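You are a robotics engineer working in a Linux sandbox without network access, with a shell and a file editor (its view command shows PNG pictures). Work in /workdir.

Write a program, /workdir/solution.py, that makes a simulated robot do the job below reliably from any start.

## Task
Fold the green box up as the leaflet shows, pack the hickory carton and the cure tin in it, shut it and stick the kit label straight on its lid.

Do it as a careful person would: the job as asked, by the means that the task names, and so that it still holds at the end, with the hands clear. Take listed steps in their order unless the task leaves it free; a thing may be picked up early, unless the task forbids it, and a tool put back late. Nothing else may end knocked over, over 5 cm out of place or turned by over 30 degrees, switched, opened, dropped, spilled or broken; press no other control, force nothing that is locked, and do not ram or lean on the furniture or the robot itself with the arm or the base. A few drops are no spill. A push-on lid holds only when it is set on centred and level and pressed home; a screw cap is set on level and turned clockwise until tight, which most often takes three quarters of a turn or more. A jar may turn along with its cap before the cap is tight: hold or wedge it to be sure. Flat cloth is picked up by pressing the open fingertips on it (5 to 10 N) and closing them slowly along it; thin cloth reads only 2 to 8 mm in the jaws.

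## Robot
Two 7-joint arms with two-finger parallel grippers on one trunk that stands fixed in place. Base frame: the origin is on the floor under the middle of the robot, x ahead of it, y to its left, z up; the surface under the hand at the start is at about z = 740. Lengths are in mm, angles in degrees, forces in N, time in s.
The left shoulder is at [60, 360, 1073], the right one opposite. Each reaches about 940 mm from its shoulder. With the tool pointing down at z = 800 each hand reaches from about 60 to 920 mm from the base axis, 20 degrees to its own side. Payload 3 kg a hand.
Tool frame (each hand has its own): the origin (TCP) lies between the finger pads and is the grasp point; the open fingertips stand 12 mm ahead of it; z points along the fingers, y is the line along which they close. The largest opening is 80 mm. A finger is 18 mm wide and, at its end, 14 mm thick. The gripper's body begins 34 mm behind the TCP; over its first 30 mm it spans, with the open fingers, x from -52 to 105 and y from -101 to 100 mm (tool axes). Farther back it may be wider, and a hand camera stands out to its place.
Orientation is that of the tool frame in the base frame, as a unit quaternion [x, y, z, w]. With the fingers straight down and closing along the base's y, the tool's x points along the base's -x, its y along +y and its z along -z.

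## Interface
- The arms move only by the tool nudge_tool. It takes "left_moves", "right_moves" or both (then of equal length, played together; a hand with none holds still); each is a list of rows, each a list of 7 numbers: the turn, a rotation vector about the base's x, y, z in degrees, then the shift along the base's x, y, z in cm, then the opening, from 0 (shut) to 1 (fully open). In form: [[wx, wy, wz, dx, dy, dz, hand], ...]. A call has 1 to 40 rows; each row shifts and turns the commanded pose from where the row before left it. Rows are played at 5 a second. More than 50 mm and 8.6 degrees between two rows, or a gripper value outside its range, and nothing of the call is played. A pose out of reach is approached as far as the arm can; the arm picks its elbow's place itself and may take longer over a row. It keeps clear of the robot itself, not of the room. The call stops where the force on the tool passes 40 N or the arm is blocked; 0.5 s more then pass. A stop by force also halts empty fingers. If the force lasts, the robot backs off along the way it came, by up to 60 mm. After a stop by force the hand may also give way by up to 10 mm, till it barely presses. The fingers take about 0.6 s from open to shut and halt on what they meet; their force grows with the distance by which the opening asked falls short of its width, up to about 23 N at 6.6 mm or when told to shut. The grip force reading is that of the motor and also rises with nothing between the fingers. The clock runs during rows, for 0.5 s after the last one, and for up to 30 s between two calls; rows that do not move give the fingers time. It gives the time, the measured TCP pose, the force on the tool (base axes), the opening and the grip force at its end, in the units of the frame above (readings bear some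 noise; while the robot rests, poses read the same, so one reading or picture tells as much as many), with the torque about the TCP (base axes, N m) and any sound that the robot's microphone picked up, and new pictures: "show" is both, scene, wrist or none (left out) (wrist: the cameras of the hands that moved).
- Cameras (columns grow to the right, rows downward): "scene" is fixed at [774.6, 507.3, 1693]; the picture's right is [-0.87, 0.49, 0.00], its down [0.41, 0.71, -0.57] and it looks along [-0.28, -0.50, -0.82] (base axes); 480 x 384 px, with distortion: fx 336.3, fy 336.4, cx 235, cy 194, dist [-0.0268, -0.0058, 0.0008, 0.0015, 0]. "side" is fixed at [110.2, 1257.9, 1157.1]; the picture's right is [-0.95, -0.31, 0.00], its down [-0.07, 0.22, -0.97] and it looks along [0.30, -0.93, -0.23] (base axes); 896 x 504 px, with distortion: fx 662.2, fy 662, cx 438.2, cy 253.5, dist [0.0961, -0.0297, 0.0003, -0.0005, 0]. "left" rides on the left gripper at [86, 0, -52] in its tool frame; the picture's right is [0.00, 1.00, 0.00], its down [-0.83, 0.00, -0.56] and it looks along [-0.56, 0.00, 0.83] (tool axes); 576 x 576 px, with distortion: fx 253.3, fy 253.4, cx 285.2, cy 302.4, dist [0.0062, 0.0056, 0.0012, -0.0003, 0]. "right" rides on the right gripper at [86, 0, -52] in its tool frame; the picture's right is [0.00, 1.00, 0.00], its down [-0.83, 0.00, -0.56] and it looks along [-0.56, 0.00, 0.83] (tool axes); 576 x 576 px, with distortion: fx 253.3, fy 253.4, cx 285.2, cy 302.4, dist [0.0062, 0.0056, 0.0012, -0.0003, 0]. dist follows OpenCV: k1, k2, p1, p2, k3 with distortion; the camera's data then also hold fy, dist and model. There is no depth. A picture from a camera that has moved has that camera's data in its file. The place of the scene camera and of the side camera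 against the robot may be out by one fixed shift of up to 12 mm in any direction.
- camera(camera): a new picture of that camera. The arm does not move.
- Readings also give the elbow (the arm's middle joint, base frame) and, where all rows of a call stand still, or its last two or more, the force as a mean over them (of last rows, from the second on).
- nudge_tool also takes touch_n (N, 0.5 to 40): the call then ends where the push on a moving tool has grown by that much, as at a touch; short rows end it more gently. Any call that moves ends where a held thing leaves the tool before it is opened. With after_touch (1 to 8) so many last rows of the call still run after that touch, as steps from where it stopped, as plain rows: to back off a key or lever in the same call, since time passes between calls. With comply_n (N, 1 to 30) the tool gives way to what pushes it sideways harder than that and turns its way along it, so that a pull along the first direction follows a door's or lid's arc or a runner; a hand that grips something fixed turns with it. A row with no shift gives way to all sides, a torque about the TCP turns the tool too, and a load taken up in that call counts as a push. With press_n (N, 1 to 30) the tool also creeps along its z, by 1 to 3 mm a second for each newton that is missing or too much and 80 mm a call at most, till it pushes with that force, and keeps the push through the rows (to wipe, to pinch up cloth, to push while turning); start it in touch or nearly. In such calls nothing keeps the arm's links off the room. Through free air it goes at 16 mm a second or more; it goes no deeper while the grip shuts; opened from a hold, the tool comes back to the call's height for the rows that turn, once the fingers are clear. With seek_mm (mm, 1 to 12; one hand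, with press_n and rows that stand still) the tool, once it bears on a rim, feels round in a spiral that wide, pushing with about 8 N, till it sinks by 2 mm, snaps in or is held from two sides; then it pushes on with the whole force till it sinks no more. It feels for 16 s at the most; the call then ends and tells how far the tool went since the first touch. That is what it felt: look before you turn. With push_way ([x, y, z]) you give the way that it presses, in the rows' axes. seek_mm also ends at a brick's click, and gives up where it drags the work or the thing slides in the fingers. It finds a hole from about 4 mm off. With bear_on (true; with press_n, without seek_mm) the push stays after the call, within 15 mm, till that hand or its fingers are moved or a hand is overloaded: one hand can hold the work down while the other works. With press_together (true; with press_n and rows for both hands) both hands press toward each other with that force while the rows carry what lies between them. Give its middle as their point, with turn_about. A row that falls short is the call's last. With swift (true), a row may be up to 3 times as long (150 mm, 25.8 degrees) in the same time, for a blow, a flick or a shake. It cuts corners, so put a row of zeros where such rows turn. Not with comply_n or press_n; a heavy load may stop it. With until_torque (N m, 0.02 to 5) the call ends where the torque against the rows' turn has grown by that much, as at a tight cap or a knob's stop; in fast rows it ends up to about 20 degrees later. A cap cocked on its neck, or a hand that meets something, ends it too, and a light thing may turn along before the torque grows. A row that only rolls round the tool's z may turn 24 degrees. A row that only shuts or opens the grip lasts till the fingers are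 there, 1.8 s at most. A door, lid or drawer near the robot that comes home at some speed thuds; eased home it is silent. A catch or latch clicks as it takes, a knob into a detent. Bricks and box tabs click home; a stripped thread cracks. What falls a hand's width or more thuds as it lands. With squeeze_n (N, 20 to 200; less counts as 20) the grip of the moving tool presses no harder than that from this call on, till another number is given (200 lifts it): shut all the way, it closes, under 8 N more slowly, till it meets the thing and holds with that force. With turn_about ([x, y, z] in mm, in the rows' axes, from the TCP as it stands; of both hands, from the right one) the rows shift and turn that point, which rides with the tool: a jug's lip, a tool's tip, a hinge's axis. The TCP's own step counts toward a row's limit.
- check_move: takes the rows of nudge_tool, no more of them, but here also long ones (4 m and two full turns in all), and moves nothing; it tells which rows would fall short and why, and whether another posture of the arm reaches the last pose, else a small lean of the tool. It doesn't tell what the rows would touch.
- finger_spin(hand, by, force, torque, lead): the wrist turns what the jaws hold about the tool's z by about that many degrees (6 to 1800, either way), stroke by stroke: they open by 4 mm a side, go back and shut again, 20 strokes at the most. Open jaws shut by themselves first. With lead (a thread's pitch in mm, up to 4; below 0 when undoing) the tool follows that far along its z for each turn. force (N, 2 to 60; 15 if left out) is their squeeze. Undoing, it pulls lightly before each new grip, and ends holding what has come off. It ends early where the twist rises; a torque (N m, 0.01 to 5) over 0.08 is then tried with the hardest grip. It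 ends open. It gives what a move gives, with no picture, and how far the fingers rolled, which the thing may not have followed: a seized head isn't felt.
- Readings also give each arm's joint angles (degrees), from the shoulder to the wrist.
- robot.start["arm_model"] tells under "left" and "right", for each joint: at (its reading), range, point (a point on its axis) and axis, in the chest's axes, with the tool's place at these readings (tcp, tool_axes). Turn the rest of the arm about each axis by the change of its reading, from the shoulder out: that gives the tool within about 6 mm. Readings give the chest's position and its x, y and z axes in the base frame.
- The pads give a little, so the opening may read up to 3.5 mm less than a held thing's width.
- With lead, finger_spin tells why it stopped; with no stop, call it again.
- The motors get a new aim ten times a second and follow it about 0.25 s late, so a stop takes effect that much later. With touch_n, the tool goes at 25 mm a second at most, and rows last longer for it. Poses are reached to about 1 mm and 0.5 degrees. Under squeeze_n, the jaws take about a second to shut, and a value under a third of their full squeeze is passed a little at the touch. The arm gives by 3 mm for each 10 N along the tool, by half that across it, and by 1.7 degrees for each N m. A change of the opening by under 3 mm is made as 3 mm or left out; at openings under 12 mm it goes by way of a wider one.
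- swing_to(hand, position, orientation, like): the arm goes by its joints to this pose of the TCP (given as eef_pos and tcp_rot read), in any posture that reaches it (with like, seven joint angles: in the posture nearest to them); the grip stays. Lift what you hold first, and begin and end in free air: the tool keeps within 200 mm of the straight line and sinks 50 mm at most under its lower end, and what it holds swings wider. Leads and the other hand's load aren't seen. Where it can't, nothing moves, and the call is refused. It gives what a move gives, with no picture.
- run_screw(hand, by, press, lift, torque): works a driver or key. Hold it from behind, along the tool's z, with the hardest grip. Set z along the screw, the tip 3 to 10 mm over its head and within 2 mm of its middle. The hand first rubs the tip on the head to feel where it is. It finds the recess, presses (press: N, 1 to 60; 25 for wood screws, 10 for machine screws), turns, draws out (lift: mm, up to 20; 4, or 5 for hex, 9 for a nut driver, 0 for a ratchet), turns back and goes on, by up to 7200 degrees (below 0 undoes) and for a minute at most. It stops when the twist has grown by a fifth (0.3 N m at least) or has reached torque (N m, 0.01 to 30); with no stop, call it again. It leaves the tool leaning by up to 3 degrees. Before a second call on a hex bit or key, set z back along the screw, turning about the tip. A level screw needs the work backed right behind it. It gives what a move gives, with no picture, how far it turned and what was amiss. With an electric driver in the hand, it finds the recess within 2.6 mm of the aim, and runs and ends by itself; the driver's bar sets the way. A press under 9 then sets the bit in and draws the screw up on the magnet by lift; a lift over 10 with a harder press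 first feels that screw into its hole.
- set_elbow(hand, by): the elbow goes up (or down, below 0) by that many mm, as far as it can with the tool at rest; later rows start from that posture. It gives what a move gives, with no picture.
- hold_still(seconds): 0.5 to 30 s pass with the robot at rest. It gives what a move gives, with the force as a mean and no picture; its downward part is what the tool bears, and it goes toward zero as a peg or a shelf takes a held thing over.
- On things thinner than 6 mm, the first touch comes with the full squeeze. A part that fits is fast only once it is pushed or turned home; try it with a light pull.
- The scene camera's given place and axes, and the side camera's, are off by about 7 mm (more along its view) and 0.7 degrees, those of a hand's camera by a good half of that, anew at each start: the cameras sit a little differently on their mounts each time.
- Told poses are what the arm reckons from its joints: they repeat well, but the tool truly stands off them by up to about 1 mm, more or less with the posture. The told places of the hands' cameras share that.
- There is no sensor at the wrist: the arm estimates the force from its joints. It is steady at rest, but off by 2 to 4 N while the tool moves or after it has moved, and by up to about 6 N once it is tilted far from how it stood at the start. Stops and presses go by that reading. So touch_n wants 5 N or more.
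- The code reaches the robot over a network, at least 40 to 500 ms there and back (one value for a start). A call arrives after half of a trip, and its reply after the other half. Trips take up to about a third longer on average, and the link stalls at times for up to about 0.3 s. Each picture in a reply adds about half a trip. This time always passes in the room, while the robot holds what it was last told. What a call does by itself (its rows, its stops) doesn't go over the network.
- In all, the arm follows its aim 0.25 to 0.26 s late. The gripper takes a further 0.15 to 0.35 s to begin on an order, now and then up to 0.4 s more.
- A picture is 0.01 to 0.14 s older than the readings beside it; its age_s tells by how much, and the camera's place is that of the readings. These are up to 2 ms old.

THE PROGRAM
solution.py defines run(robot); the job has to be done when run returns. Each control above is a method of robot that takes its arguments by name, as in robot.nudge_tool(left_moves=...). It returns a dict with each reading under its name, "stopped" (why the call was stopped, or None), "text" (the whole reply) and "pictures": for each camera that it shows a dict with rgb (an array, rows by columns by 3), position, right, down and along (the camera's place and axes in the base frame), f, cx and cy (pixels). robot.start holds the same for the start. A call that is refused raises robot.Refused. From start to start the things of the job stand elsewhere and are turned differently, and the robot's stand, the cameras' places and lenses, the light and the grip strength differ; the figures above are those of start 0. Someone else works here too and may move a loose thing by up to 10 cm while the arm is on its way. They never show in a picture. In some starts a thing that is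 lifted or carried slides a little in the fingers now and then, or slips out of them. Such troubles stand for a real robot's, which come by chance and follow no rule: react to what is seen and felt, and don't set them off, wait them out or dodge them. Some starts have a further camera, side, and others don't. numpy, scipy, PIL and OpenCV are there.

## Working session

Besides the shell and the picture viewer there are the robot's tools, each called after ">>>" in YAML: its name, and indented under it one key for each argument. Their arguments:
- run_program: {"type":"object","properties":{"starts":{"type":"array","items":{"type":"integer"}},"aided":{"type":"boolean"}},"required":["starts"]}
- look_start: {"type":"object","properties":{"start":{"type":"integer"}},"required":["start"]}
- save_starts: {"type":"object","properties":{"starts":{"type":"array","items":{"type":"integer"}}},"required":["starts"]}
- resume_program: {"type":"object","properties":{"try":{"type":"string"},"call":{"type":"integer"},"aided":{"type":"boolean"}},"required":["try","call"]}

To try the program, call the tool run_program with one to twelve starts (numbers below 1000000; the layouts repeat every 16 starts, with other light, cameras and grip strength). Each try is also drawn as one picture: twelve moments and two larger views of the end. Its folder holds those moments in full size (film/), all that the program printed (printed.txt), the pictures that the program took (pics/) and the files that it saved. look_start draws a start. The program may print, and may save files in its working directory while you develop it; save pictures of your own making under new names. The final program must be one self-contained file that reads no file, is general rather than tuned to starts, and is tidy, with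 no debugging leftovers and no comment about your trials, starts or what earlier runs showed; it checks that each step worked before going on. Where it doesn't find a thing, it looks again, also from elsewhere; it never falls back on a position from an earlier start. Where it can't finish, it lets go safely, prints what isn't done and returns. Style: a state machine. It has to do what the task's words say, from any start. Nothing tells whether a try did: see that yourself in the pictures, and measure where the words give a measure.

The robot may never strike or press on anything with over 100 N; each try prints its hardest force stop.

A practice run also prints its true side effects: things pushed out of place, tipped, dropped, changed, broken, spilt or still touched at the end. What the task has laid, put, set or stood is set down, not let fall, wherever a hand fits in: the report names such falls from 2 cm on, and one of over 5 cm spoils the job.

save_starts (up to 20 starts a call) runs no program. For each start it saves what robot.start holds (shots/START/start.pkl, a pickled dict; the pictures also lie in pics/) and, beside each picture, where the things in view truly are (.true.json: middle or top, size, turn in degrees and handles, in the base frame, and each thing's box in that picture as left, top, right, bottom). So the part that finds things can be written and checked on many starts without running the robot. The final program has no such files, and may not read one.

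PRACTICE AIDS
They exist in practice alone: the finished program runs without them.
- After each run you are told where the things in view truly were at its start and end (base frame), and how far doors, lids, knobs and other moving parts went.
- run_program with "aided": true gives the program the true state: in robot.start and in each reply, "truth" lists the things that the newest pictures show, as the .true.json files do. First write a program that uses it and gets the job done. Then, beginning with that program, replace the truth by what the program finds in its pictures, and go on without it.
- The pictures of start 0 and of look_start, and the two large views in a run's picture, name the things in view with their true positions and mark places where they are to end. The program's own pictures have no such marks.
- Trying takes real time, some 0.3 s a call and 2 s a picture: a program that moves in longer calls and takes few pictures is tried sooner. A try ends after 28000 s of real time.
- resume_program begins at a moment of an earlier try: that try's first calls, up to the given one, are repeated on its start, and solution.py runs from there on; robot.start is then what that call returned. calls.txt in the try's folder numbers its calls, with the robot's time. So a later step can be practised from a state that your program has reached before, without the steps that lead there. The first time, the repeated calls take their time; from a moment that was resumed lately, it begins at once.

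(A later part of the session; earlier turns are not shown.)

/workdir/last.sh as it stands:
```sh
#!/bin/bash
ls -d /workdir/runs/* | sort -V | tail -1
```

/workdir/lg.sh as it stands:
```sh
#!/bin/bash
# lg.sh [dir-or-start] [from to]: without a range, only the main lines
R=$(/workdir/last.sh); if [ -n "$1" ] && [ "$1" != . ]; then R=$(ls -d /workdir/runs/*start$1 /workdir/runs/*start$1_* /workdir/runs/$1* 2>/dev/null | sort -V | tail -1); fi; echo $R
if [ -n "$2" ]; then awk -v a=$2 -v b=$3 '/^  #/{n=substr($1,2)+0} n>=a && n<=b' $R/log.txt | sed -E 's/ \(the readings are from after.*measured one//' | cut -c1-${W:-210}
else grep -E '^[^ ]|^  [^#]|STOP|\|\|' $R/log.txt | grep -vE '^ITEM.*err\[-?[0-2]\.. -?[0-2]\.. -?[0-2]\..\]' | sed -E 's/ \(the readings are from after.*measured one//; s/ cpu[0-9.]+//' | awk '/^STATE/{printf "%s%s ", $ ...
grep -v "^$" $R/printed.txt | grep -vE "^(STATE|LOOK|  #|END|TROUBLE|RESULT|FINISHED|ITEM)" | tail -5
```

```bash
cd /workdir; for s in 128 130; do W=190 ./lg.sh $s | tail -22; done
```

```text
/workdir/runs/110_start128
survey#0 clear_table#4 clear_table#15 TROUBLE clear_table the left hand has met something
clear_table: the left hand has met something
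clear_table#21 ITEM hickory carton (array([690, 273, 70]), 21) err[4.0 -1.0 0.0]
ITEM hickory carton (array([747, 443, 44]), 21) err[3.0 -0.8 -1.0]
clear_table#32 place_blank#32 LOOK #33 q=0.99 [407 74 -97] err[0.9 0.2 -0.5]
place_blank#40 LOOK #41 q=0.96 [452 116 -91] err[0.7 -0.1 0.1]
raise_front#43   #52 prise_front_wall:1069 t=124 | r[2.7 -153.3 0.7] F[-2 -1 0] g9.0 STOP: stopped in row 4 (right hand): the force on the tool passed its limit at 40 N ##  box[-0 -1] y-0
TROUBLE raise_front stopped in row 4 (right hand): the force on the tool passed its limit at 40 N
raise_front: stopped in row 4 (right hand): the force on the tool passed its limit at 40 N
raise_front#56 LOOK #57 q=0.82 [452 116 -91] err[0.7 0.2 0.0] F=42 Lfe=-19(0) Rfe=-16(0)
TROUBLE raise_front the front wall does not come up
raise_front: the front wall does not come up
raise_front#96 LOOK #97 q=0.81 [454 116 -91] err[0.7 -0.2 -0.1] F=41 Lfe=-16(0) Rfe=-15(0)
TROUBLE raise_front the front wall does not come up
raise_front: the front wall does not come up
raise_front#137 LOOK #138 q=0.86 [456 115 -91] err[1.1 0.1 -0.2] F=41 Lfe=-16(0) Rfe=-16(0)
TROUBLE raise_front the front wall does not come up
END
RESULT kit label[498 -54 75] y30 t0; cure tin[-416 193 10] y46 t0; hickory carton[-334 282 10] y-44 t0; F=0 B=0 lid=-0 tk=-0 LO=0 LT=-0 LI=0 Lfe=0 Lbe=0 Lw=0 RO=-0 RT=0 RI=-0 Rfe=0 Rbe=0 Rw=
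FINISHED #174 t=359
survey#0 clear_table#4 clear_table#15 clear_table#26 place_blank#26 LOOK #27 q=0.99 [398 124 -126] err[-0.4 -0.1 -0.4]
  #31 place_blank:1596 t=77 | l[577.3 213.0 1.7] F[-0 1 -2] g0.0 | r[481.6 -62.7 0.7] F[-1 -0 -0] g5.7 STOP: stopped in row 9 (right hand): the force on the tool passed its limit at 40 N ## 
TROUBLE place_blank stopped in row 9 (right hand): the force on the tool passed its limit at 40 N
place_blank: stopped in row 9 (right hand): the force on the tool passed its limit at 40 N
place_blank#33 LOOK #34 q=0.99 [398 125 -110] err[0.2 0.7 0.6]
place_blank#40 LOOK #41 q=0.98 [403 119 -91] err[0.4 -0.1 -0.1]
raise_front#42 raise_front#69 LOOK #70 q=0.91 [419 104 -82] err[-0.1 0.4 -0.2] F=90 Lfe=-33 Rfe=-33
raise_back#71   #83 crease_back_wall:1123 t=190 | r[61.2 52.3 166.3] F[4 -1 3] g2.9 J[10 38 6 116 27 24 -100][23 29 16 103 21 70 -59] || right hand out of reach, approached as far as the arm
TROUBLE raise_back out of reach
raise_back: out of reach
raise_back#85 LOOK #86 q=0.65 [411 119 -90] err[-4.6 -0.2 0.4] F=96(76) LO=10(0) Lfe=-33 RO=9(0) Rfe=-33
TROUBLE raise_back the right hand has 0.0 mm in its jaws
raise_back: the right hand has 0.0 mm in its jaws
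raise_back#92 LOOK #93 q=0.57 [453 128 -81] err[-2.6 -0.0 0.0] F=98(86) B=5 LO=10(0) Lfe=-33 RO=10(0) Rfe=-33
  #106 crease_back_wall:1123 t=244 | r[59.4 52.5 167.7] F[0 -3 2] g2.9 J[10 38 6 116 27 24 -99][24 29 16 103 21 70 -59] || right hand out of reach, approached as far as the arm can: row 18 (
TROUBLE raise_back out of reach
raise_back: out of reach
raise_back#108 LOOK #109 q=0.65 [410 121 -90] err[-4.8 0.4 0.5] F=95(75) LO=11(0) Lfe=-33 RO=11(0) Rfe=-33
TROUBLE raise_back the right hand has 0.0 mm in its jaws
END
RESULT kit label[374 -195 75] y-33 t0; cure tin[-399 8 10] y81 t0; hickory carton[-272 265 10] y-10 t0; F=84 B=23 lid=1 tk=0 LO=0 LT=0 LI=0 Lfe=-33 Lbe=1 Lw=1 RO=0 RT=0 RI=0 Rfe=-33 Rbe=0 Rw
FINISHED #113 t=264
```

```bash
cd /workdir && W=150 ./lg.sh 128 44 72 | cut -c1-150; W=170 ./lg.sh 130 28 31; grep -A3 "^52 \|^31 " runs/110_start128/calls.txt | cut -c1-300 | tail -4
```

```text
/workdir/runs/110_start128
  #44 fold_front_wall:1097 t=112 | l[-70.1 66.3 109.2] F[-1 2 0] g79.9 | r[29.7 -90.8 108.4] F[-2 -1 1] g0.0 ##  box[-0 -1] y-0
  #45 prise_front_wall:1061 t=113 | r[11.5 -45.3 8.9] F[-4 -0 2] g0.0 ##  box[-0 -1] y-0
  #46 prise_front_wall:1062 t=114 | r[12.6 -44.1 3.8] F[-3 -0 2] g0.0 ##  box[-0 -1] y-0
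  #47 prise_front_wall:1063 t=116 | r[13.0 -45.0 3.0] F[-2 -0 5] g0.0 ##  box[-0 -1] y-0
  #48 prise_front_wall:1065 t=118 | r[1.9 -153.5 11.3] F[-2 0 0] g0.0 ##  box[-0 -1] y-0
  #49 hold_down:1004 t=119 | l[-40.7 31.6 14.5] F[-1 1 0] g79.9 ##  box[-0 -1] y-0
  #50 hold_down:1005 t=120 | l[-40.6 31.7 8.9] F[-1 1 1] g79.9 TOUCH ##  box[-0 -1] y-0
  #51 hold_down:1007 t=122 | l[-40.5 31.7 8.5] F[-5 -6 26] g79.9 ##  box[-0 -1] y-0
  #52 prise_front_wall:1069 t=124 | r[2.7 -153.3 0.7] F[-2 -1 0] g9.0 STOP: stopped in row 4 (right hand): the force on the tool passed its limit at 4
TROUBLE raise_front stopped in row 4 (right hand): the force on the tool passed its limit at 40 N
raise_front: stopped in row 4 (right hand): the force on the tool passed its limit at 40 N
  #53 let_go:1445 t=128 | l[516.7 154.9 289.1] F[0 0 -1] g79.9 ##  box[451 116] y-91
  #54 swing_to (array([16, 10, 8, 97, 0, 50, 25]), array([-7, 22, 30, 97, 4, 102, 23]))
  #55 let_go:1445 t=134 | r[298.1 116.5 290.4] F[-1 2 -0] g24.1 ##  box[451 116] y-91
  #56 swing_to (array([55, 10, 8, 124, 0, 50, 44]), array([25, -1, 38, 124, 1, 57, 44]))
STATE raise_front #56 t=136
  #57 snap:1455 t=140 | l[-250.3 19.2 359.9] F[1 1 1] g79.9 | r[250.3 20.4 360.0] F[-1 -0 -1] g79.9 ##  box[-1 -1] y-1
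LOOK #57 q=0.82 [452 116 -91] cpu1.6 err[0.7 0.2 0.0] F=42 Lfe=-19(0) Rfe=-16(0)
  #58 fold_front_wall:1097 t=146 | l[-69.6 65.9 111.0] F[-1 2 2] g79.9 | r[29.4 -90.2 109.6] F[-1 -1 1] g0.0 ##  box[0 -1] y-0
  #59 prise_front_wall:1061 t=148 | r[13.1 -43.9 8.1] F[-2 -0 1] g0.0 ##  box[0 -1] y-0
  #60 prise_front_wall:1062 t=149 | r[11.4 -46.1 3.6] F[-2 -1 1] g0.0 ##  box[0 -1] y-0
  #61 prise_front_wall:1063 t=150 | r[11.9 -45.6 3.1] F[-0 -2 5] g0.0 ##  box[0 -1] y-0
  #62 prise_front_wall:1065 t=153 | r[2.1 -152.5 70.0] F[-2 1 1] g0.0 ##  box[0 -1] y-0
  #63 hold_down:1004 t=154 | l[-40.7 31.7 14.7] F[-1 1 0] g79.9 ##  box[0 -1] y-0
  #64 hold_down:1005 t=156 | l[-39.7 31.8 9.3] F[-1 1 -0] g79.9 TOUCH ##  box[0 -1] y-0
  #65 hold_down:1007 t=157 | l[-39.6 31.8 8.9] F[-4 -7 25] g79.6 ##  box[0 -1] y-0
  #66 prise_front_wall:1069 t=160 | r[1.4 -134.6 44.2] F[-2 -1 1] g0.0 ##  box[0 -1] y-0
  #67 prise_front_wall:1072 t=162 | r[2.2 -124.9 35.2] F[-2 -2 0] g0.0 ##  box[0 -1] y-0
  #68 prise_front_wall:1072 t=163 | r[1.8 -121.0 31.9] F[-1 -2 0] g0.0 ##  box[0 -1] y-0
  #69 prise_front_wall:1072 t=164 | r[1.2 -117.6 28.8] F[-2 -2 1] g0.0 ##  box[0 -1] y-0
  #70 prise_front_wall:1072 t=165 | r[1.8 -114.0 25.3] F[-1 -1 1] g0.0 ##  box[0 -1] y-0
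  #71 prise_front_wall:1072 t=167 | r[1.7 -110.6 22.2] F[-1 -1 1] g0.0 ##  box[0 -1] y-0
  #72 prise_front_wall:1072 t=168 | r[1.7 -106.4 17.7] F[-0 -2 1] g0.0 ##  box[0 -1] y-0
/workdir/runs/110_start130
  #28 place_blank:1591 t=70 | l[610.4 160.2 149.8] F[0 -2 -2] g0.0 | r[426.6 -89.4 149.7] F[-0 1 0] g0.0 ##  box[398 124] y-126
  #29 place_blank:1594 t=72 | l[611.2 161.1 13.3] F[1 -1 -4] g0.0 | r[427.5 -90.5 13.8] F[2 0 -2] g0.0 J[1 38 18 117 -23 28 35][20 25 12 143 -21 14 52] ##  box[398 124] y
  #30 place_blank:1595 t=74 | l[600.4 155.4 1.9] F[3 2 -2] g0.0 | r[428.6 -79.1 0.9] F[0 -0 0] g0.0 J[2 39 17 118 -24 27 37][22 28 11 141 -22 13 53] ##  box[398 124] y-12
  #31 place_blank:1596 t=77 | l[577.3 213.0 1.7] F[-0 1 -2] g0.0 | r[481.6 -62.7 0.7] F[-1 -0 -0] g5.7 STOP: stopped in row 9 (right hand): the force on the tool passed i
TROUBLE place_blank stopped in row 9 (right hand): the force on the tool passed its limit at 40 N
place_blank: stopped in row 9 (right hand): the force on the tool passed its limit at 40 N
52 123.7 s nudge_tool
53 128.2 s nudge_tool
54 129.4 s swing_to
55 134.3 s nudge_tool
```

```bash
cd /workdir && for s in 133 140; do W=170 ./lg.sh $s | sed -n '/raise_sides/,$p' | grep -v "held thing" | cut -c1-170 | head -24; done
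```

```text
raise_sides#148 raise_sides#163 LOOK #164 q=0.74 [501 122 -90] err[-1.1 -0.2 0.4] F=86 B=54 lid=7 LO=43(40) Lfe=84(80) Lbe=76(72) Rfe=80 Rbe=79(75)
raise_sides#179 LOOK #180 q=0.70 [500 208 -90] err[-0.8 -1.1 0.4] F=85 B=54 lid=8 LO=41 Lfe=84(80) Lbe=76(72) RO=39 Rfe=80 Rbe=80(75)
  #199 seat_side_wall:1241 t=475 | r[105.3 -28.6 22.8] F[3 -8 16] g13.6 || heard: click, click ## F=87 B=84 lid=18 RT=80 RI=100 box[2 -0] y-0
roll_right#203 LOOK #204 q=0.64 [500 206 -89] err[-1.5 -1.2 0.2] F=88 B=86 lid=-8 LO=26 LI=-3(1) Lfe=84 Lbe=77(73) RT=90(80) RI=90(99)
roll_left#205 roll_left#225 LOOK #226 q=0.51 [502 120 -90] err[1.1 -0.9 0.1] F=90 B=90 lid=-10(-6) LO=-20 LT=90(1) LI=90(1) Lbe=90(73) RT=90(80) RI=90(99)
raise_sides#227 raise_sides#239 LOOK #240 q=0.52 [504 122 -89] err[0.7 -0.4 0.5] F=90 B=90 lid=-10(-6) LO=14(41) LT=90(1) LI=90(1) Lbe=90(83) RT=90(80) RI=90(99)
raise_sides#252 LOOK #253 q=0.51 [505 123 -90] err[0.2 -0.8 0.3] F=90 B=90 lid=-9(-5) LO=21 LT=90(7) LI=90(10) Lbe=89(82) RT=90(80) RI=90(99)
raise_sides#265 LOOK #266 q=0.53 [506 122 -90] err[-0.1 -0.2 0.7] F=90 B=90 lid=-9(-6) LO=8 LT=90(8) LI=90(60) Lbe=89(73) RT=90(80) RI=90(99)
Not done: could not fold up the side walls, so the steps after it were left out too.
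RESULT kit label[460 -129 75] y13 t0; cure tin[-309 188 10] y1 t0; hickory carton[-388 -115 10] y-44 t0; lid=-5 tk=-1 LO=26 LT=8 LI=60 Lbe=79 Lw=0 RT=80 RI=99 Rw=0
FINISHED #282 t=676
raise_sides#173 raise_sides#188 LOOK #189 q=0.80 [522 120 -90] err[0.4 -0.6 0.0] F=85 B=52 lid=7 LO=42 Lfe=87(82) Lbe=75 Rfe=86(81) Rbe=83(79)
raise_sides#204 LOOK #205 q=0.74 [522 206 -90] err[0.5 -0.7 -0.2] F=85 B=53 lid=7 LO=40 Lfe=87(82) Lbe=75(72) RO=41 Rbe=83(79)
  #217 seat_side_wall:1239 t=524 | r[104.3 -27.3 22.1] F[4 -7 20] g10.2 || heard: click, click ## F=88 B=85 lid=17 RT=81 RI=98 box[-1 -0] y0
roll_right#223 LOOK #224 q=0.66 [522 207 -90] err[0.2 0.1 -0.4] F=88 B=85 lid=-8 LO=26 Lfe=87(82) Lbe=77(73)
roll_left#224 roll_left#244 LOOK #245 q=0.55 [521 120 -90] err[0.9 0.1 0.1] F=90 B=90 lid=-13(-7) LO=-8 LT=90(1) LI=90(1) Lbe=90(74)
raise_sides#246 raise_sides#258 LOOK #259 q=0.56 [521 120 -90] err[0.0 0.1 -0.0] F=90 B=90 lid=-11(-7) LO=18 LT=90(12) LI=90(1) Lbe=89(82)
raise_sides#271 LOOK #272 q=0.56 [524 119 -91] err[1.1 0.5 0.0] F=90 B=90 lid=-10(-7) LO=10 LT=90(38) LI=90(2) Lbe=89(72)
raise_sides#284 LOOK #285 q=0.60 [524 120 -91] err[0.3 1.3 -0.5] F=90 B=90 lid=-11(-7) LO=-11 LT=89(38) LI=90(2) Lbe=89(72)
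Not done: could not fold up the side walls, so the steps after it were left out too.
RESULT kit label[380 198 75] y40 t0; cure tin[-351 220 10] y-86 t0; hickory carton[-407 -9 10] y-86 t0; lid=-7 tk=-1 LO=8 LT=45 LI=4 Lfe=82 Lbe=72 Lw=0 Rw=0
FINISHED #300 t=722
```

```bash
cd /workdir; wc -l src/*.py dev/*.py; cat mk.sh lg.sh; cat src/a_core.py
```

```text
   217 src/a_core.py
   211 src/b_model.py
   418 src/c_vision.py
   134 src/d_plan.py
   415 src/e_folds.py
   467 src/f_job.py
   102 dev/dbg.py
    66 dev/dry.py
    18 dev/e1.py
    25 dev/e10.py
    15 dev/e11.py
    18 dev/e12.py
    16 dev/e13.py
    15 dev/e14.py
    16 dev/e15.py
     8 dev/e16.py
    13 dev/e17.py
    15 dev/e18.py
    17 dev/e2.py
    24 dev/e3.py
    22 dev/e4.py
     6 dev/e5.py
    17 dev/e6.py
    16 dev/e7.py
    19 dev/e8.py
    15 dev/e9.py
     7 dev/ed.py
     4 dev/k2.py
   111 dev/kin.py
   118 dev/lib.py
    31 dev/lk.py
    19 dev/mont.py
    24 dev/off.py
    20 dev/rect.py
    98 dev/s1.py
    88 dev/s2.py
    95 dev/s3.py
    11 dev/s4.py
    29 dev/stub.py
    14 dev/truth.py
    11 dev/undef.py
    14 dev/x.py
     6 dev/x1.py
    10 dev/x2.py
     8 dev/x3.py
    15 dev/x_check.py
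    13 dev/x_lay.py
    14 dev/x_peel.py
     6 dev/x_shut.py
     9 dev/x_survey.py
  3100 total
#!/bin/bash
# mk.sh [CHEAT=1] [STOP_AT=name] [FIRST=name] [MAX_TROUBLE=n] [BLOB=path] [X=extra.py]
cd /workdir; CHEAT=0; STOP_AT=; FIRST=; MAX_TROUBLE=99; BLOB=/dev/null; X=/dev/null
for a in "$@"; do eval "$a"; done
{ cat src/*.py; echo; echo "CHEAT=$CHEAT; STOP_AT='$STOP_AT'; FIRST='$FIRST'; MAX_TROUBLE=$MAX_TROUBLE; BLOB='$(cat $BLOB)'"; cat $X dev/dbg.py; } > solution.py
python3 -m py_compile solution.py && python3 dev/undef.py && echo built
#!/bin/bash
# lg.sh [dir-or-start] [from to]: without a range, only the main lines
R=$(/workdir/last.sh); if [ -n "$1" ] && [ "$1" != . ]; then R=$(ls -d /workdir/runs/*start$1 /workdir/runs/*start$1_* /workdir/runs/$1* 2>/dev/null | sort -V | tail -1); fi; echo $R
if [ -n "$2" ]; then awk -v a=$2 -v b=$3 '/^  #/{n=substr($1,2)+0} n>=a && n<=b' $R/log.txt | sed -E 's/ \(the readings are from after.*measured one//' | cut -c1-${W:-210}
else grep -E '^[^ ]|^  [^#]|STOP|\|\|' $R/log.txt | grep -vE '^ITEM.*err\[-?[0-2]\.. -?[0-2]\.. -?[0-2]\..\]' | sed -E 's/ \(the readings are from after.*measured one//; s/ cpu[0-9.]+//' | awk '/^STATE/{printf "%s%s ", $2, $3; next} {print}' | cut -c1-${W:-210}; fi
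grep -v "^$" $R/printed.txt | grep -vE "^(STATE|LOOK|  #|END|TROUBLE|RESULT|FINISHED|ITEM)" | tail -5
"""Fold a roll-end mailer box, pack it, shut it and label it with two arms.

Lengths are in mm and angles in degrees. Heights count from the table top. The box frame has its
origin in the middle of the floor, u to the right, v toward the lid and z up.
"""
from collections import Counter, namedtuple
from itertools import product

import cv2
import numpy as np
from scipy import ndimage
from scipy.spatial.transform import Rotation

TABLE_Z = 740.0
LEFT, RIGHT = -1, 1
SIDES = (LEFT, RIGHT)
HAND = {LEFT: "left", RIGHT: "right"}
SHOULDER = {side: np.array([60.0, -360.0 * side]) for side in SIDES}
X, Y, Z = np.eye(3)


class Trouble(Exception):
    """A step did not go as planned; it may be tried again."""


# ---------------------------------------------------------------- geometry

def vec(*values):
    return np.array(values, float)


def sin(angle):
    return np.sin(np.radians(angle))


def cos(angle):
    return np.cos(np.radians(angle))


def wrap(angle, period=360):
    return (angle + period / 2) % period - period / 2


def unit(v):
    return v / np.maximum(np.linalg.norm(v, axis=-1, keepdims=True), 1e-9)


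def rot(axis, angle):
    return Rotation.from_rotvec(axis * angle, degrees=True)


def placed(pose, points):
    """Points of the frame pose = (x, y, yaw) in table coordinates."""
    return rot(Z, pose[2]).apply(points) + vec(pose[0], pose[1], 0)


def local(pose, points):
    """Table points in the frame pose = (x, y, yaw)."""
    return rot(Z, -pose[2]).apply(points - vec(pose[0], pose[1], 0))


def upright(heading):
    """Fingers straight down, the hand camera standing out toward heading (0 is +x or +u)."""
    return rot(Z, heading) * rot(X, 180)


TABLE = vec(0, 0, 0)
OUTWARD = upright(0)       # right hand: camera away from the box, jaws along v
FORWARD = upright(-90)     # camera before the box, jaws along u

# A waypoint: the middle of the fingertips, the tool's turn and the jaw gap. None keeps the last.
Way = namedtuple("Way", "tip turn gap", defaults=(None, None, None))
STILL = Way()


def way(tip, turn, gap=None, spot=(0, 0, 0)):
    """The waypoint that puts spot (tool axes, from the middle of the fingertips) at tip."""
    return Way(vec(*tip) - turn.apply(spot), turn, gap)


def jaws(gap):
    return Way(gap=gap)


def moved(w, *shift):
    return w._replace(tip=w.tip + vec(*shift))


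def drawn_back(w, distance):
    return w._replace(tip=w.tip - w.turn.apply(Z) * distance)


def swung(w, pivot, axis, angle):
    turn = rot(axis, angle)
    return Way(pivot + turn.apply(w.tip - pivot), turn * w.turn, w.gap)


def mirrored(side, w):
    """Waypoints are written for the right side of the box; this gives them for either side."""
    if side == RIGHT or w.tip is None:
        return w
    turn = np.diag([-1, 1, 1]) @ w.turn.as_matrix() @ np.diag([1, -1, 1])
    return Way(w.tip * vec(-1, 1, 1), Rotation.from_matrix(turn), w.gap)


# ---------------------------------------------------------------- arms

class Arms:
    """Both arms, moved through waypoints that are given in self.frame."""

    TIP = 12.0  # the fingertips stand this far ahead of the tool's origin
    UPPER_ARM_ROLL = 8.0

    def __init__(self, robot):
        self.robot = robot
        self.reading = robot.start
        self.frame = TABLE
        self.asked_gap = {side: min(80.0, self.gap(side)) for side in SIDES}
        self.aim = dict.fromkeys(SIDES)
        self.clicks = 0

    def gap(self, side):
        return self.reading[HAND[side] + "_finger_gap"]

    def force(self, side):
        return rot(Z, -self.frame[2]).apply(self.reading[HAND[side] + "_force"])

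    def on_table(self, side):
        turn = Rotation.from_quat(self.reading[HAND[side] + "_tcp_rot"])
        tip = vec(*self.reading[HAND[side] + "_eef_pos"]) + turn.apply(Z) * self.TIP - Z * TABLE_Z
        return Way(tip, turn, self.gap(side))

    def at(self, side):
        """Where the hand is, as a waypoint."""
        tip, turn, _ = self.on_table(side)
        return Way(local(self.frame, tip), rot(Z, -self.frame[2]) * turn)

    def _rows(self, paths, step, angle, loaded):
        """Rows for each hand, and the waypoint in table coordinates at which each ends."""
        now = {}
        for side in paths:
            start = self.aim[side] if loaded and self.aim[side] else self.on_table(side)
            now[side] = start._replace(gap=self.asked_gap[side])
        rows = {side: [] for side in paths}
        for index in range(max(map(len, paths.values()))):
            legs, count = {}, 1
            for side, path in paths.items():
                w, old = path[min(index, len(path) - 1)], now[side]
                new = now[side] = Way(
                    old.tip if w.tip is None else placed(self.frame, w.tip),
                    old.turn if w.turn is None else rot(Z, self.frame[2]) * w.turn,
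                    old.gap if w.gap is None else float(np.clip(w.gap, 0, 80)))
                shift = new.tip - old.tip - (new.turn.apply(Z) - old.turn.apply(Z)) * self.TIP
                twist = (new.turn * old.turn.inv()).as_rotvec(degrees=True)
                legs[side] = np.r_[twist, shift / 10]
                count = max(count, int(np.ceil(max(np.linalg.norm(shift) / step,
                                                   np.linalg.norm(twist) / angle))))
            for side, leg in legs.items():
                rows[side] += [[*map(float, leg / count), now[side].gap / 80]] * count
        return rows, now

    def both(self, paths, step=30, angle=7, loaded=False, giving=False, **options):
        """Play {side: waypoints} together. Gives True where the move ended at an asked touch.

        A loaded hand goes on from its last aim, not from where the load has pushed it. What is
        giving may collapse in the jaws, which ends the move early but is no trouble.
        """
        rows, ends = self._rows(paths, step, angle, loaded)
        total = len(next(iter(rows.values())))
        self.aim.update(dict.fromkeys(paths))
        for first in range(0, total, 40):
            part = {HAND[side] + "_moves": r[first:first + 40] for side, r in rows.items()}
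            extra = {k: v for k, v in options.items() if k != "show" or first + 40 >= total}
            try:
                self.reading = self.robot.nudge_tool(**part, **extra)
            except self.robot.Refused as refusal:
                raise Trouble(f"move refused: {refusal}") from refusal
            for side in paths:
                self.asked_gap[side] = 80 * part[HAND[side] + "_moves"][-1][6]
            self.clicks += self.reading["text"].count("click")
            stopped = self.reading["stopped"]
            if stopped and ("as much as was asked" in stopped or giving and "left the tool" in stopped):
                return True
            if stopped or "out of reach" in self.reading["text"]:
                raise Trouble(stopped or "out of reach")
        if "press_n" not in options:
            self.aim.update(ends)
        return False

    def one(self, side, path, **options):
        return self.both({side: path}, **options)

    def sided(self, side, path, **options):
        """Play a path that is written for the right hand with either hand, mirrored."""
        return self.one(side, [mirrored(side, w) for w in path], **options)

    def ease_in(self, side, path):
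        """Go slowly where nothing should be in the way."""
        if self.one(side, path, step=5, touch_n=10):
            raise Trouble(f"the {HAND[side]} hand has met something")

    def press(self, side, force, rows=4, path=(), **options):
        self.one(side, [*path] + [STILL] * rows, press_n=force, push_way=[0, 0, -1], **options)

    def unwind(self, side, slack=20):
        """In free air: where the upper arm or the wrist has left its usual posture, bring it back."""
        hand = HAND[side]
        angles, (x, y, z) = self.reading[hand + "_joint angles"], self.reading[hand + "_eef_pos"]
        if abs(angles[2] - self.UPPER_ARM_ROLL) > slack or abs(angles[4]) > 100 or angles[5] < 0:
            bearing = side * np.degrees(np.arctan2(y - SHOULDER[side][1], x - SHOULDER[side][0]))
            like = [bearing - self.UPPER_ARM_ROLL, 10, self.UPPER_ARM_ROLL, angles[3], 0, 50, angles[6]]
            try:
                self.reading = self.robot.swing_to(hand=hand, position=[x, y, z], like=list(map(float, like)),
                                                   orientation=self.reading[hand + "_tcp_rot"])
            except self.robot.Refused:
                return
            self.aim[side] = None
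```

```bash
cd /workdir; cat src/b_model.py; cat src/d_plan.py
```

```text
# ---------------------------------------------------------------- the box

CARD = 3.0
HALF_U, HALF_V = 108.2, 66.6   # the floor's creases
WALL_U = 105.0                 # the ears' creases, and the middle of a rolled side wall
WALL_HEIGHT = 65.0
LID_U, LID_LENGTH = 97.0, 129.4

# name: parent, a point on the crease, the way from the crease into the panel, outline when flat
MIDDLE_PANELS = {
    "floor": (None, (0, 0), (0, 1), [(108.2, -66.6), (108.2, 66.6)]),
    "front": ("floor", (0, -66.6), (0, -1), [(105, -131.6), (105, -66.6)]),
    "back": ("floor", (0, 66.6), (0, 1), [(105, 66.6), (105, 131.6)]),
    "lid": ("back", (0, 131.6), (0, 1), [(97, 131.6), (97, 261)]),
    "tuck": ("lid", (0, 261), (0, 1), [(92, 261), (92, 303), (85, 314.5), (73, 319.8)]),
}
SIDE_PANELS = {
    "outer": ("floor", (108.2, 0), (1, 0), [(108.2, -67.5), (173.3, -67.5), (173.3, 67.5), (108.2, 67.5)]),
    "rim": ("outer", (173.3, 0), (1, 0), [(173.3, -63), (180.1, -63), (180.1, 63), (173.3, 63)]),
    "inner": ("rim", (180.1, 0), (1, 0), [(180.1, -63), (243, -60.4), (243, 60.4), (180.1, 63)]),
    "front ear": ("front", (105, 0), (1, 0), [(105, -129.3), (142, -126.6), (167, -113.5), (167, -70), (105, -70)]),
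    "back ear": ("back", (105, 0), (1, 0), [(105, 70), (167, 70), (167, 113.5), (142, 126.6), (105, 129.3)]),
    "wing": ("lid", (97, 0), (1, 0), [(97, 133.5), (113, 139), (130, 153), (153, 189), (153, 235), (97, 254.7)]),
}


class Panel:
    """A convex piece of the blank, with points along its outline."""

    def __init__(self, parent, crease, outward, outline):
        self.parent = parent
        self.pivot = vec(*crease, CARD / 2)
        self.axis = np.cross(vec(*outward, 0), Z)
        self.corners = np.array([(u, v, CARD / 2) for u, v in outline])
        self.rim, self.rim_out, self.normals = outline_points(self.corners)
        self.rim_along = np.cross(Z, self.rim_out)
        self.offsets = np.sum(self.normals * self.corners, axis=1)


def outline_points(corners, spacing=7):
    """Points along a level anticlockwise outline, their outward normals, and the sides' normals."""
    sides = np.roll(corners, -1, axis=0) - corners
    normals = unit(np.cross(sides, Z))
    points, outs = [], []
    for corner, side, normal in zip(corners, sides, normals):
        count = max(1, int(np.linalg.norm(side) / spacing))
        points += [corner + side * (k + 0.5) / count for k in range(count)]
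        outs += [normal] * count
    return np.array(points), np.array(outs), normals


def build_panels():
    def flipped(outline):
        return [(-u, v) for u, v in reversed(outline)]

    panels = {name: Panel(parent, crease, outward, half + flipped(half))
              for name, (parent, crease, outward, half) in MIDDLE_PANELS.items()}
    for side in SIDES:
        for name, (parent, (u, v), _, outline) in SIDE_PANELS.items():
            panels[name, side] = Panel(parent if parent in MIDDLE_PANELS else (parent, side), (side * u, v),
                                       (side, 0), outline if side == RIGHT else flipped(outline))
    return panels


PANELS = build_panels()
SLOT = {name: 3 + k for k, name in enumerate(list(PANELS)[1:])}
RIM_OWNER = np.concatenate([np.full(len(panel.rim), SLOT.get(name, 0)) for name, panel in PANELS.items()])
LARGE_CREASES = ["front", "back", "lid", "tuck", ("outer", LEFT), ("outer", RIGHT)]


def fold_matrix(axis, angle):
    cross = np.array([[0, -axis[2], axis[1]], [axis[2], 0, -axis[0]], [-axis[1], axis[0], 0]])
    return np.eye(3) + sin(angle) * cross + (1 - cos(angle)) * cross @ cross


class Box:
    """The box as a vector: x, y, yaw and the fold angle of each crease."""

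    def __init__(self, state):
        self.state = np.array(state, float)
        self.firm = set()  # creases that the rolled walls have locked square

    @classmethod
    def flat(cls, pose):
        return cls(np.r_[pose, np.zeros(len(SLOT))])

    @property
    def pose(self):
        return self.state[:3]

    def __getitem__(self, crease):
        return self.state[SLOT[crease]]

    def __setitem__(self, crease, angle):
        self.state[SLOT[crease]] = angle

    def lock(self, side):
        self.firm |= {"front", "back"} | {(name, side) for name in SIDE_PANELS if name != "wing"}
        for crease in self.firm:
            self[crease] = 90

    def frames(self):
        """For each panel, the turn and shift that take it from the flat blank to its place."""
        frames = {}
        for name, panel in PANELS.items():
            if panel.parent is None:
                frames[name] = fold_matrix(Z, self.state[2]), vec(*self.state[:2], 0)
            else:
                turn, shift = frames[panel.parent]
                fold = fold_matrix(panel.axis, self[name])
                frames[name] = turn @ fold, shift + turn @ (panel.pivot - fold @ panel.pivot)
        return frames

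    @property
    def lid_slope(self):
        """The lid's angle over the table: 0 when flat behind the box, 180 when shut."""
        return self["back"] + self["lid"]

    def hulls(self):
        return [PANELS[name].corners @ turn.T + shift for name, (turn, shift) in self.frames().items()]

    def rims(self, eye):
        """Outline points of the faces that are turned to the eye, their normals and tangents."""
        points, outs, tangents = [], [], []
        for name, (turn, shift) in self.frames().items():
            panel = PANELS[name]
            facing = np.clip((eye - shift) @ turn[:, 2] / 20, -1, 1)
            points.append(panel.rim @ turn.T + shift + turn[:, 2] * facing * CARD / 2)
            outs.append(panel.rim_out @ turn.T)
            tangents.append(panel.rim_along @ turn.T)
        return np.vstack(points), np.vstack(outs), np.vstack(tangents)

    def contrast(self, view, points, outs, tangents):
        """The image to search, the points with no card behind them, and those with card far behind."""
        distance = np.linalg.norm(points - view.eye, axis=1)
        across = unit(np.cross(points - view.eye, tangents))
        across *= (np.sign(np.sum(across * outs, axis=1)) * np.maximum(distance / 100, 4))[:, None]
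        shows = self.depth(view.eye, unit(points - outs - view.eye)) > distance - 5
        beyond = self.depth(view.eye, unit(points + across - view.eye))
        return view.greenness, shows & np.isinf(beyond), shows & (beyond > distance + 10)

    def depth(self, eye, rays):
        """How far each ray goes before it meets the card."""
        nearest = np.full(len(rays), np.inf)
        for name, (turn, shift) in self.frames().items():
            panel = PANELS[name]
            origin, along = (eye - shift) @ turn, rays @ turn
            slope = np.where(np.abs(along[:, 2]) < 1e-6, 1e-6, along[:, 2])
            for face in (0, CARD):
                reach = (face - origin[2]) / slope
                spots = origin + along * reach[:, None]
                inside = (spots @ panel.normals.T < panel.offsets + 1.3).all(axis=1)
                nearest = np.where(inside & (reach > 0), np.minimum(nearest, reach), nearest)
        return nearest


# ---------------------------------------------------------------- the other things

def block(xs, ys, zs):
    return np.array([(x, y, z) for x in xs for y in ys for z in zs], float)


def slab(length, width, bottom, top):
    return block((-length / 2, length / 2), (-width / 2, width / 2), (bottom, top))


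def is_pink(view):
    red, green, blue = np.moveaxis(view.rgb, 2, 0)
    return (red - green > 4 + 0.07 * red) & (blue - green > -0.25 * (red - green)) & (green > 0.4 * red)


def is_orange(view):
    red, green, blue = np.moveaxis(view.rgb, 2, 0)
    return (red - blue > 6 + 0.3 * red) & (np.abs((red + blue) / 2 - green) < 0.25 * (red - blue))


Item = namedtuple("Item", "name size colour")
CARTON = Item("hickory carton", (110, 52, 21), is_orange)
TIN = Item("cure tin", (90, 54, 21), is_pink)
ITEMS = (CARTON, TIN)

# How an item lies: its pose, and its length, width and height that way up.
Lie = namedtuple("Lie", "pose size")

LABEL_WIDTH, LABEL_LENGTH = 76.0, 114.0
FEEDER_HEIGHT = 75.0
FEEDER = block((-60, 60), (-33, 85), (0, FEEDER_HEIGHT))  # in the label's frame; the label juts out toward -y


class Label:
    """The label lying level: x, y, yaw and height. Its long side runs along its own y."""

    RIM, OUTS, _ = outline_points(block((-1, 1), (-1, 1), [0])[[0, 2, 3, 1]] * vec(LABEL_WIDTH, LABEL_LENGTH, 0) / 2, 4)

    def __init__(self, pose, height):
        self.state = np.r_[pose, height]

    @property
    def pose(self):
        return self.state[:3]

    def rims(self, _eye):
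        outs = rot(Z, self.state[2]).apply(self.OUTS)
        return placed(self.pose, self.RIM) + Z * self.state[3], outs, np.cross(Z, outs)

    def contrast(self, view, points, outs, _tangents):
        beside = view.sample(view.light, view.project(points + 7 * outs)[None])[0]
        dark = beside < 0.6 * view.table_light
        return view.light, dark, np.zeros_like(dark)


# ---------------------------------------------------------------- where things go

WORK_YAW = -90.0                       # the front wall faces the robot
WORK_Y = {LEFT: 120.0, RIGHT: 205.0}   # where the box stands while a hand works beside that side
SHUT_PLACE = {LEFT: (20.0, -70.0), RIGHT: (50.0, WORK_YAW)}  # y and yaw, by the hand that brings the label
MIDDLE = vec(0, 60, 0)                 # of the flat blank
CAGES = (("front", "back"), ("front", "tuck"), ("front", "wing"), ("wing", "wing"))


def in_reach(side, points, nearest=310):
    """Whether the hand gets to these points with its fingers down."""
    distance = np.linalg.norm(points[..., :2] - SHOULDER[side], axis=-1)
    return (distance > nearest) & (distance < 785)


def hand_footprint(heading):
    """Points round the hand's body and camera, seen from above, from the middle of the fingertips."""
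    points = [(x, y, 0) for x in (-31, 31) for y in (-100, -50, 0, 50, 100)] + [(-52, 0, 0), (70, 0, 0), (106, 0, 0)]
    return upright(heading).apply(points)


def finger_extent(turn, normal):
    """How far the shut fingers stand out from their middle along a level direction."""
    return 9 * np.abs(normal @ turn.apply(X)) + 14 * np.abs(normal @ turn.apply(Y))


def slide_paths(start, goal):
    """Ways for the flat blank, as poses: over to where it can turn freely, round, and on to its goal."""
    turn = wrap(goal[2] - start[2])
    first, last = placed(start, MIDDLE) + Z * start[2], placed(goal, MIDDLE) + Z * (start[2] + turn)
    paths = []
    for nearer in (0, 25, 50, 75, 100):
        pivot = last - X * nearer
        keys = [first, pivot - Z * turn, pivot, last] if abs(turn) > 45 or nearer else [first, last]
        path = np.vstack([first] + [np.linspace(old, new, int(np.linalg.norm((new - old) / (20, 20, 5))) + 2)[1:]
                                    for old, new in zip(keys, keys[1:])])
        paths.append(path - rot(Z, path[:, 2:]).apply(MIDDLE))
    return paths


def notch(kind, side):
    """An inner corner of the blank's outline: a point and an outward normal for each of its edges."""
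    edges = {"front": (((167, -80, 0), X), ((180, -66, 0), -Y)),
             "back": (((167, 80, 0), X), ((180, 66, 0), Y)),
             "wing": (((142, 126.6, 0), vec(0.073, 0.997, 0)), ((130, 153, 0), vec(0.843, -0.539, 0))),
             "tuck": (((95, 280, 0), X), ((97, 254.7, 0), vec(0.332, 0.943, 0)))}[kind]
    return [(vec(*point) * (side, 1, 1), normal * (side, 1, 1)) for point, normal in edges]


def in_notch(edges, poses, turn, play):
    """Where the shut fingers stand in a notch of the blank at these poses, play away from both edges."""
    yaws = rot(Z, poses[:, 2:])
    normals = np.stack([yaws.apply(normal) for _, normal in edges], axis=1)
    points = np.stack([yaws.apply(point) + poses * (1, 1, 0) for point, _ in edges], axis=1)
    levels = np.sum(normals * points, axis=2) + finger_extent(turn, normals) + play
    return np.linalg.solve(normals[..., :2], levels[..., None])[..., 0] @ np.eye(2, 3)


def run_lengths(flags):
    """For each entry, how many in a row are set from there on."""
    stops = np.where(np.r_[flags, False], len(flags), np.arange(len(flags) + 1))
    return np.minimum.accumulate(stops[::-1])[:0:-1] - np.arange(len(flags))


def cages_along(path, room):
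    """Cover a path with cages: a finger of each hand in two opposite notches of the blank.

    Gives, for each stretch, {side: (notch, turn)} and its poses. The last may end short of the goal.
    """
    options = []
    for (near, far), flip, order in product(CAGES, SIDES, (1, -1)):
        notches = dict(zip(SIDES, (notch(near, flip), notch(far, -flip))[::order]))
        turns, lengths, tips = {}, {}, {}
        for side in SIDES:
            turns[side], runs = [], []
            for heading in (180, 150, 210, 120, 240, 180 + 90 * side):
                tips[side] = in_notch(notches[side], path, upright(heading), 6)
                clearance = room.clearance(tips[side][:, None] + hand_footprint(heading)).min(axis=1)
                turns[side].append(upright(heading))
                runs.append(run_lengths(in_reach(side, tips[side]) & (clearance > 5)))
            lengths[side] = np.array(runs)
        across = unit(tips[LEFT] - tips[RIGHT])[:, 1]
        length = np.min([run_lengths(across > cos(58))] + [lengths[side].max(axis=0) for side in SIDES], axis=0)
        options.append((length + 0.3 * np.maximum(across, 0) + 0.5 * (far != "wing"), notches, turns, lengths))
    stretches, first = [], 0
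    while first < len(path) - 1:
        merit, notches, turns, lengths = max(options, key=lambda option: option[0][first])
        count = int(merit[first])
        if count < 2:
            break
        cage = {side: (notches[side], turns[side][np.argmax(lengths[side][:, first] >= count)]) for side in SIDES}
        stretches.append((cage, path[first:first + count]))
        first += count - 1
    return stretches


def next_cage(paths, room):
    """The first stretch of the best of these paths; None if the hands cannot get at the blank."""
    def cost(plan):
        rank, stretches = plan
        return np.linalg.norm((stretches[-1][1][-1] - paths[rank][-1]) / (8, 8, 1)) + len(stretches) + 0.3 * rank

    plans = [(rank, stretches) for rank, path in enumerate(paths) if (stretches := cages_along(path, room))]
    return min(plans, key=cost)[1][0] if plans else None


def work_area(paths, work_x):
    """The cells that the blank, the box and the hands beside them will pass over."""
    hulls = [hull for pose in np.vstack(paths[::2]) for hull in Box.flat(pose).hulls()]
    hulls.append(block((work_x - 75, work_x + 135), (0, WORK_Y[LEFT] + 345), [0]))
    hulls.append(block((work_x - 140, work_x + 300), (0, WORK_Y[RIGHT] + 150), [0]))
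    return ndimage.distance_transform_edt(~Plan.cover(hulls)) * Plan.CELL < 30


def footprint(lie, margin=0):
    return placed(lie.pose, slab(lie.size[0] + 2 * margin, lie.size[1] + 2 * margin, 0, 0))


def parking_place(lie, banned, room, edge):
    """The nearest pose at which an item is out of the way and the left hand has room; or None."""
    grid = np.stack(np.meshgrid(Plan.xs, Plan.ys, [0.0], indexing="ij"), axis=-1)[:, :, 0]
    usable = in_reach(LEFT, grid, 370) & in_reach(LEFT, grid + 20 * X) & (grid[..., 0] > edge + 75) & (grid[..., 0] < edge + 480) & (grid[..., 1] > 0)
    best = np.inf, None
    for heading in (90, 135, 180, 225):
        covered = correlate(banned.astype(np.float32), Plan.stencil([slab(*lie.size[:2], 0, 0)], heading, 80))
        spots = grid[usable & (covered < 0.5)]
        clearance = room.clearance(spots[:, None] + hand_footprint(heading)).min(axis=1)
        costs = np.linalg.norm(spots[:, :2] - lie.pose[:2], axis=1) + 10 * np.maximum(60 - clearance, 0)
        costs[clearance < 10] = np.inf
        if len(costs) and costs.min() < best[0]:
            best = costs.min(), vec(*spots[np.argmin(costs), :2], heading)
    return best[1]
```

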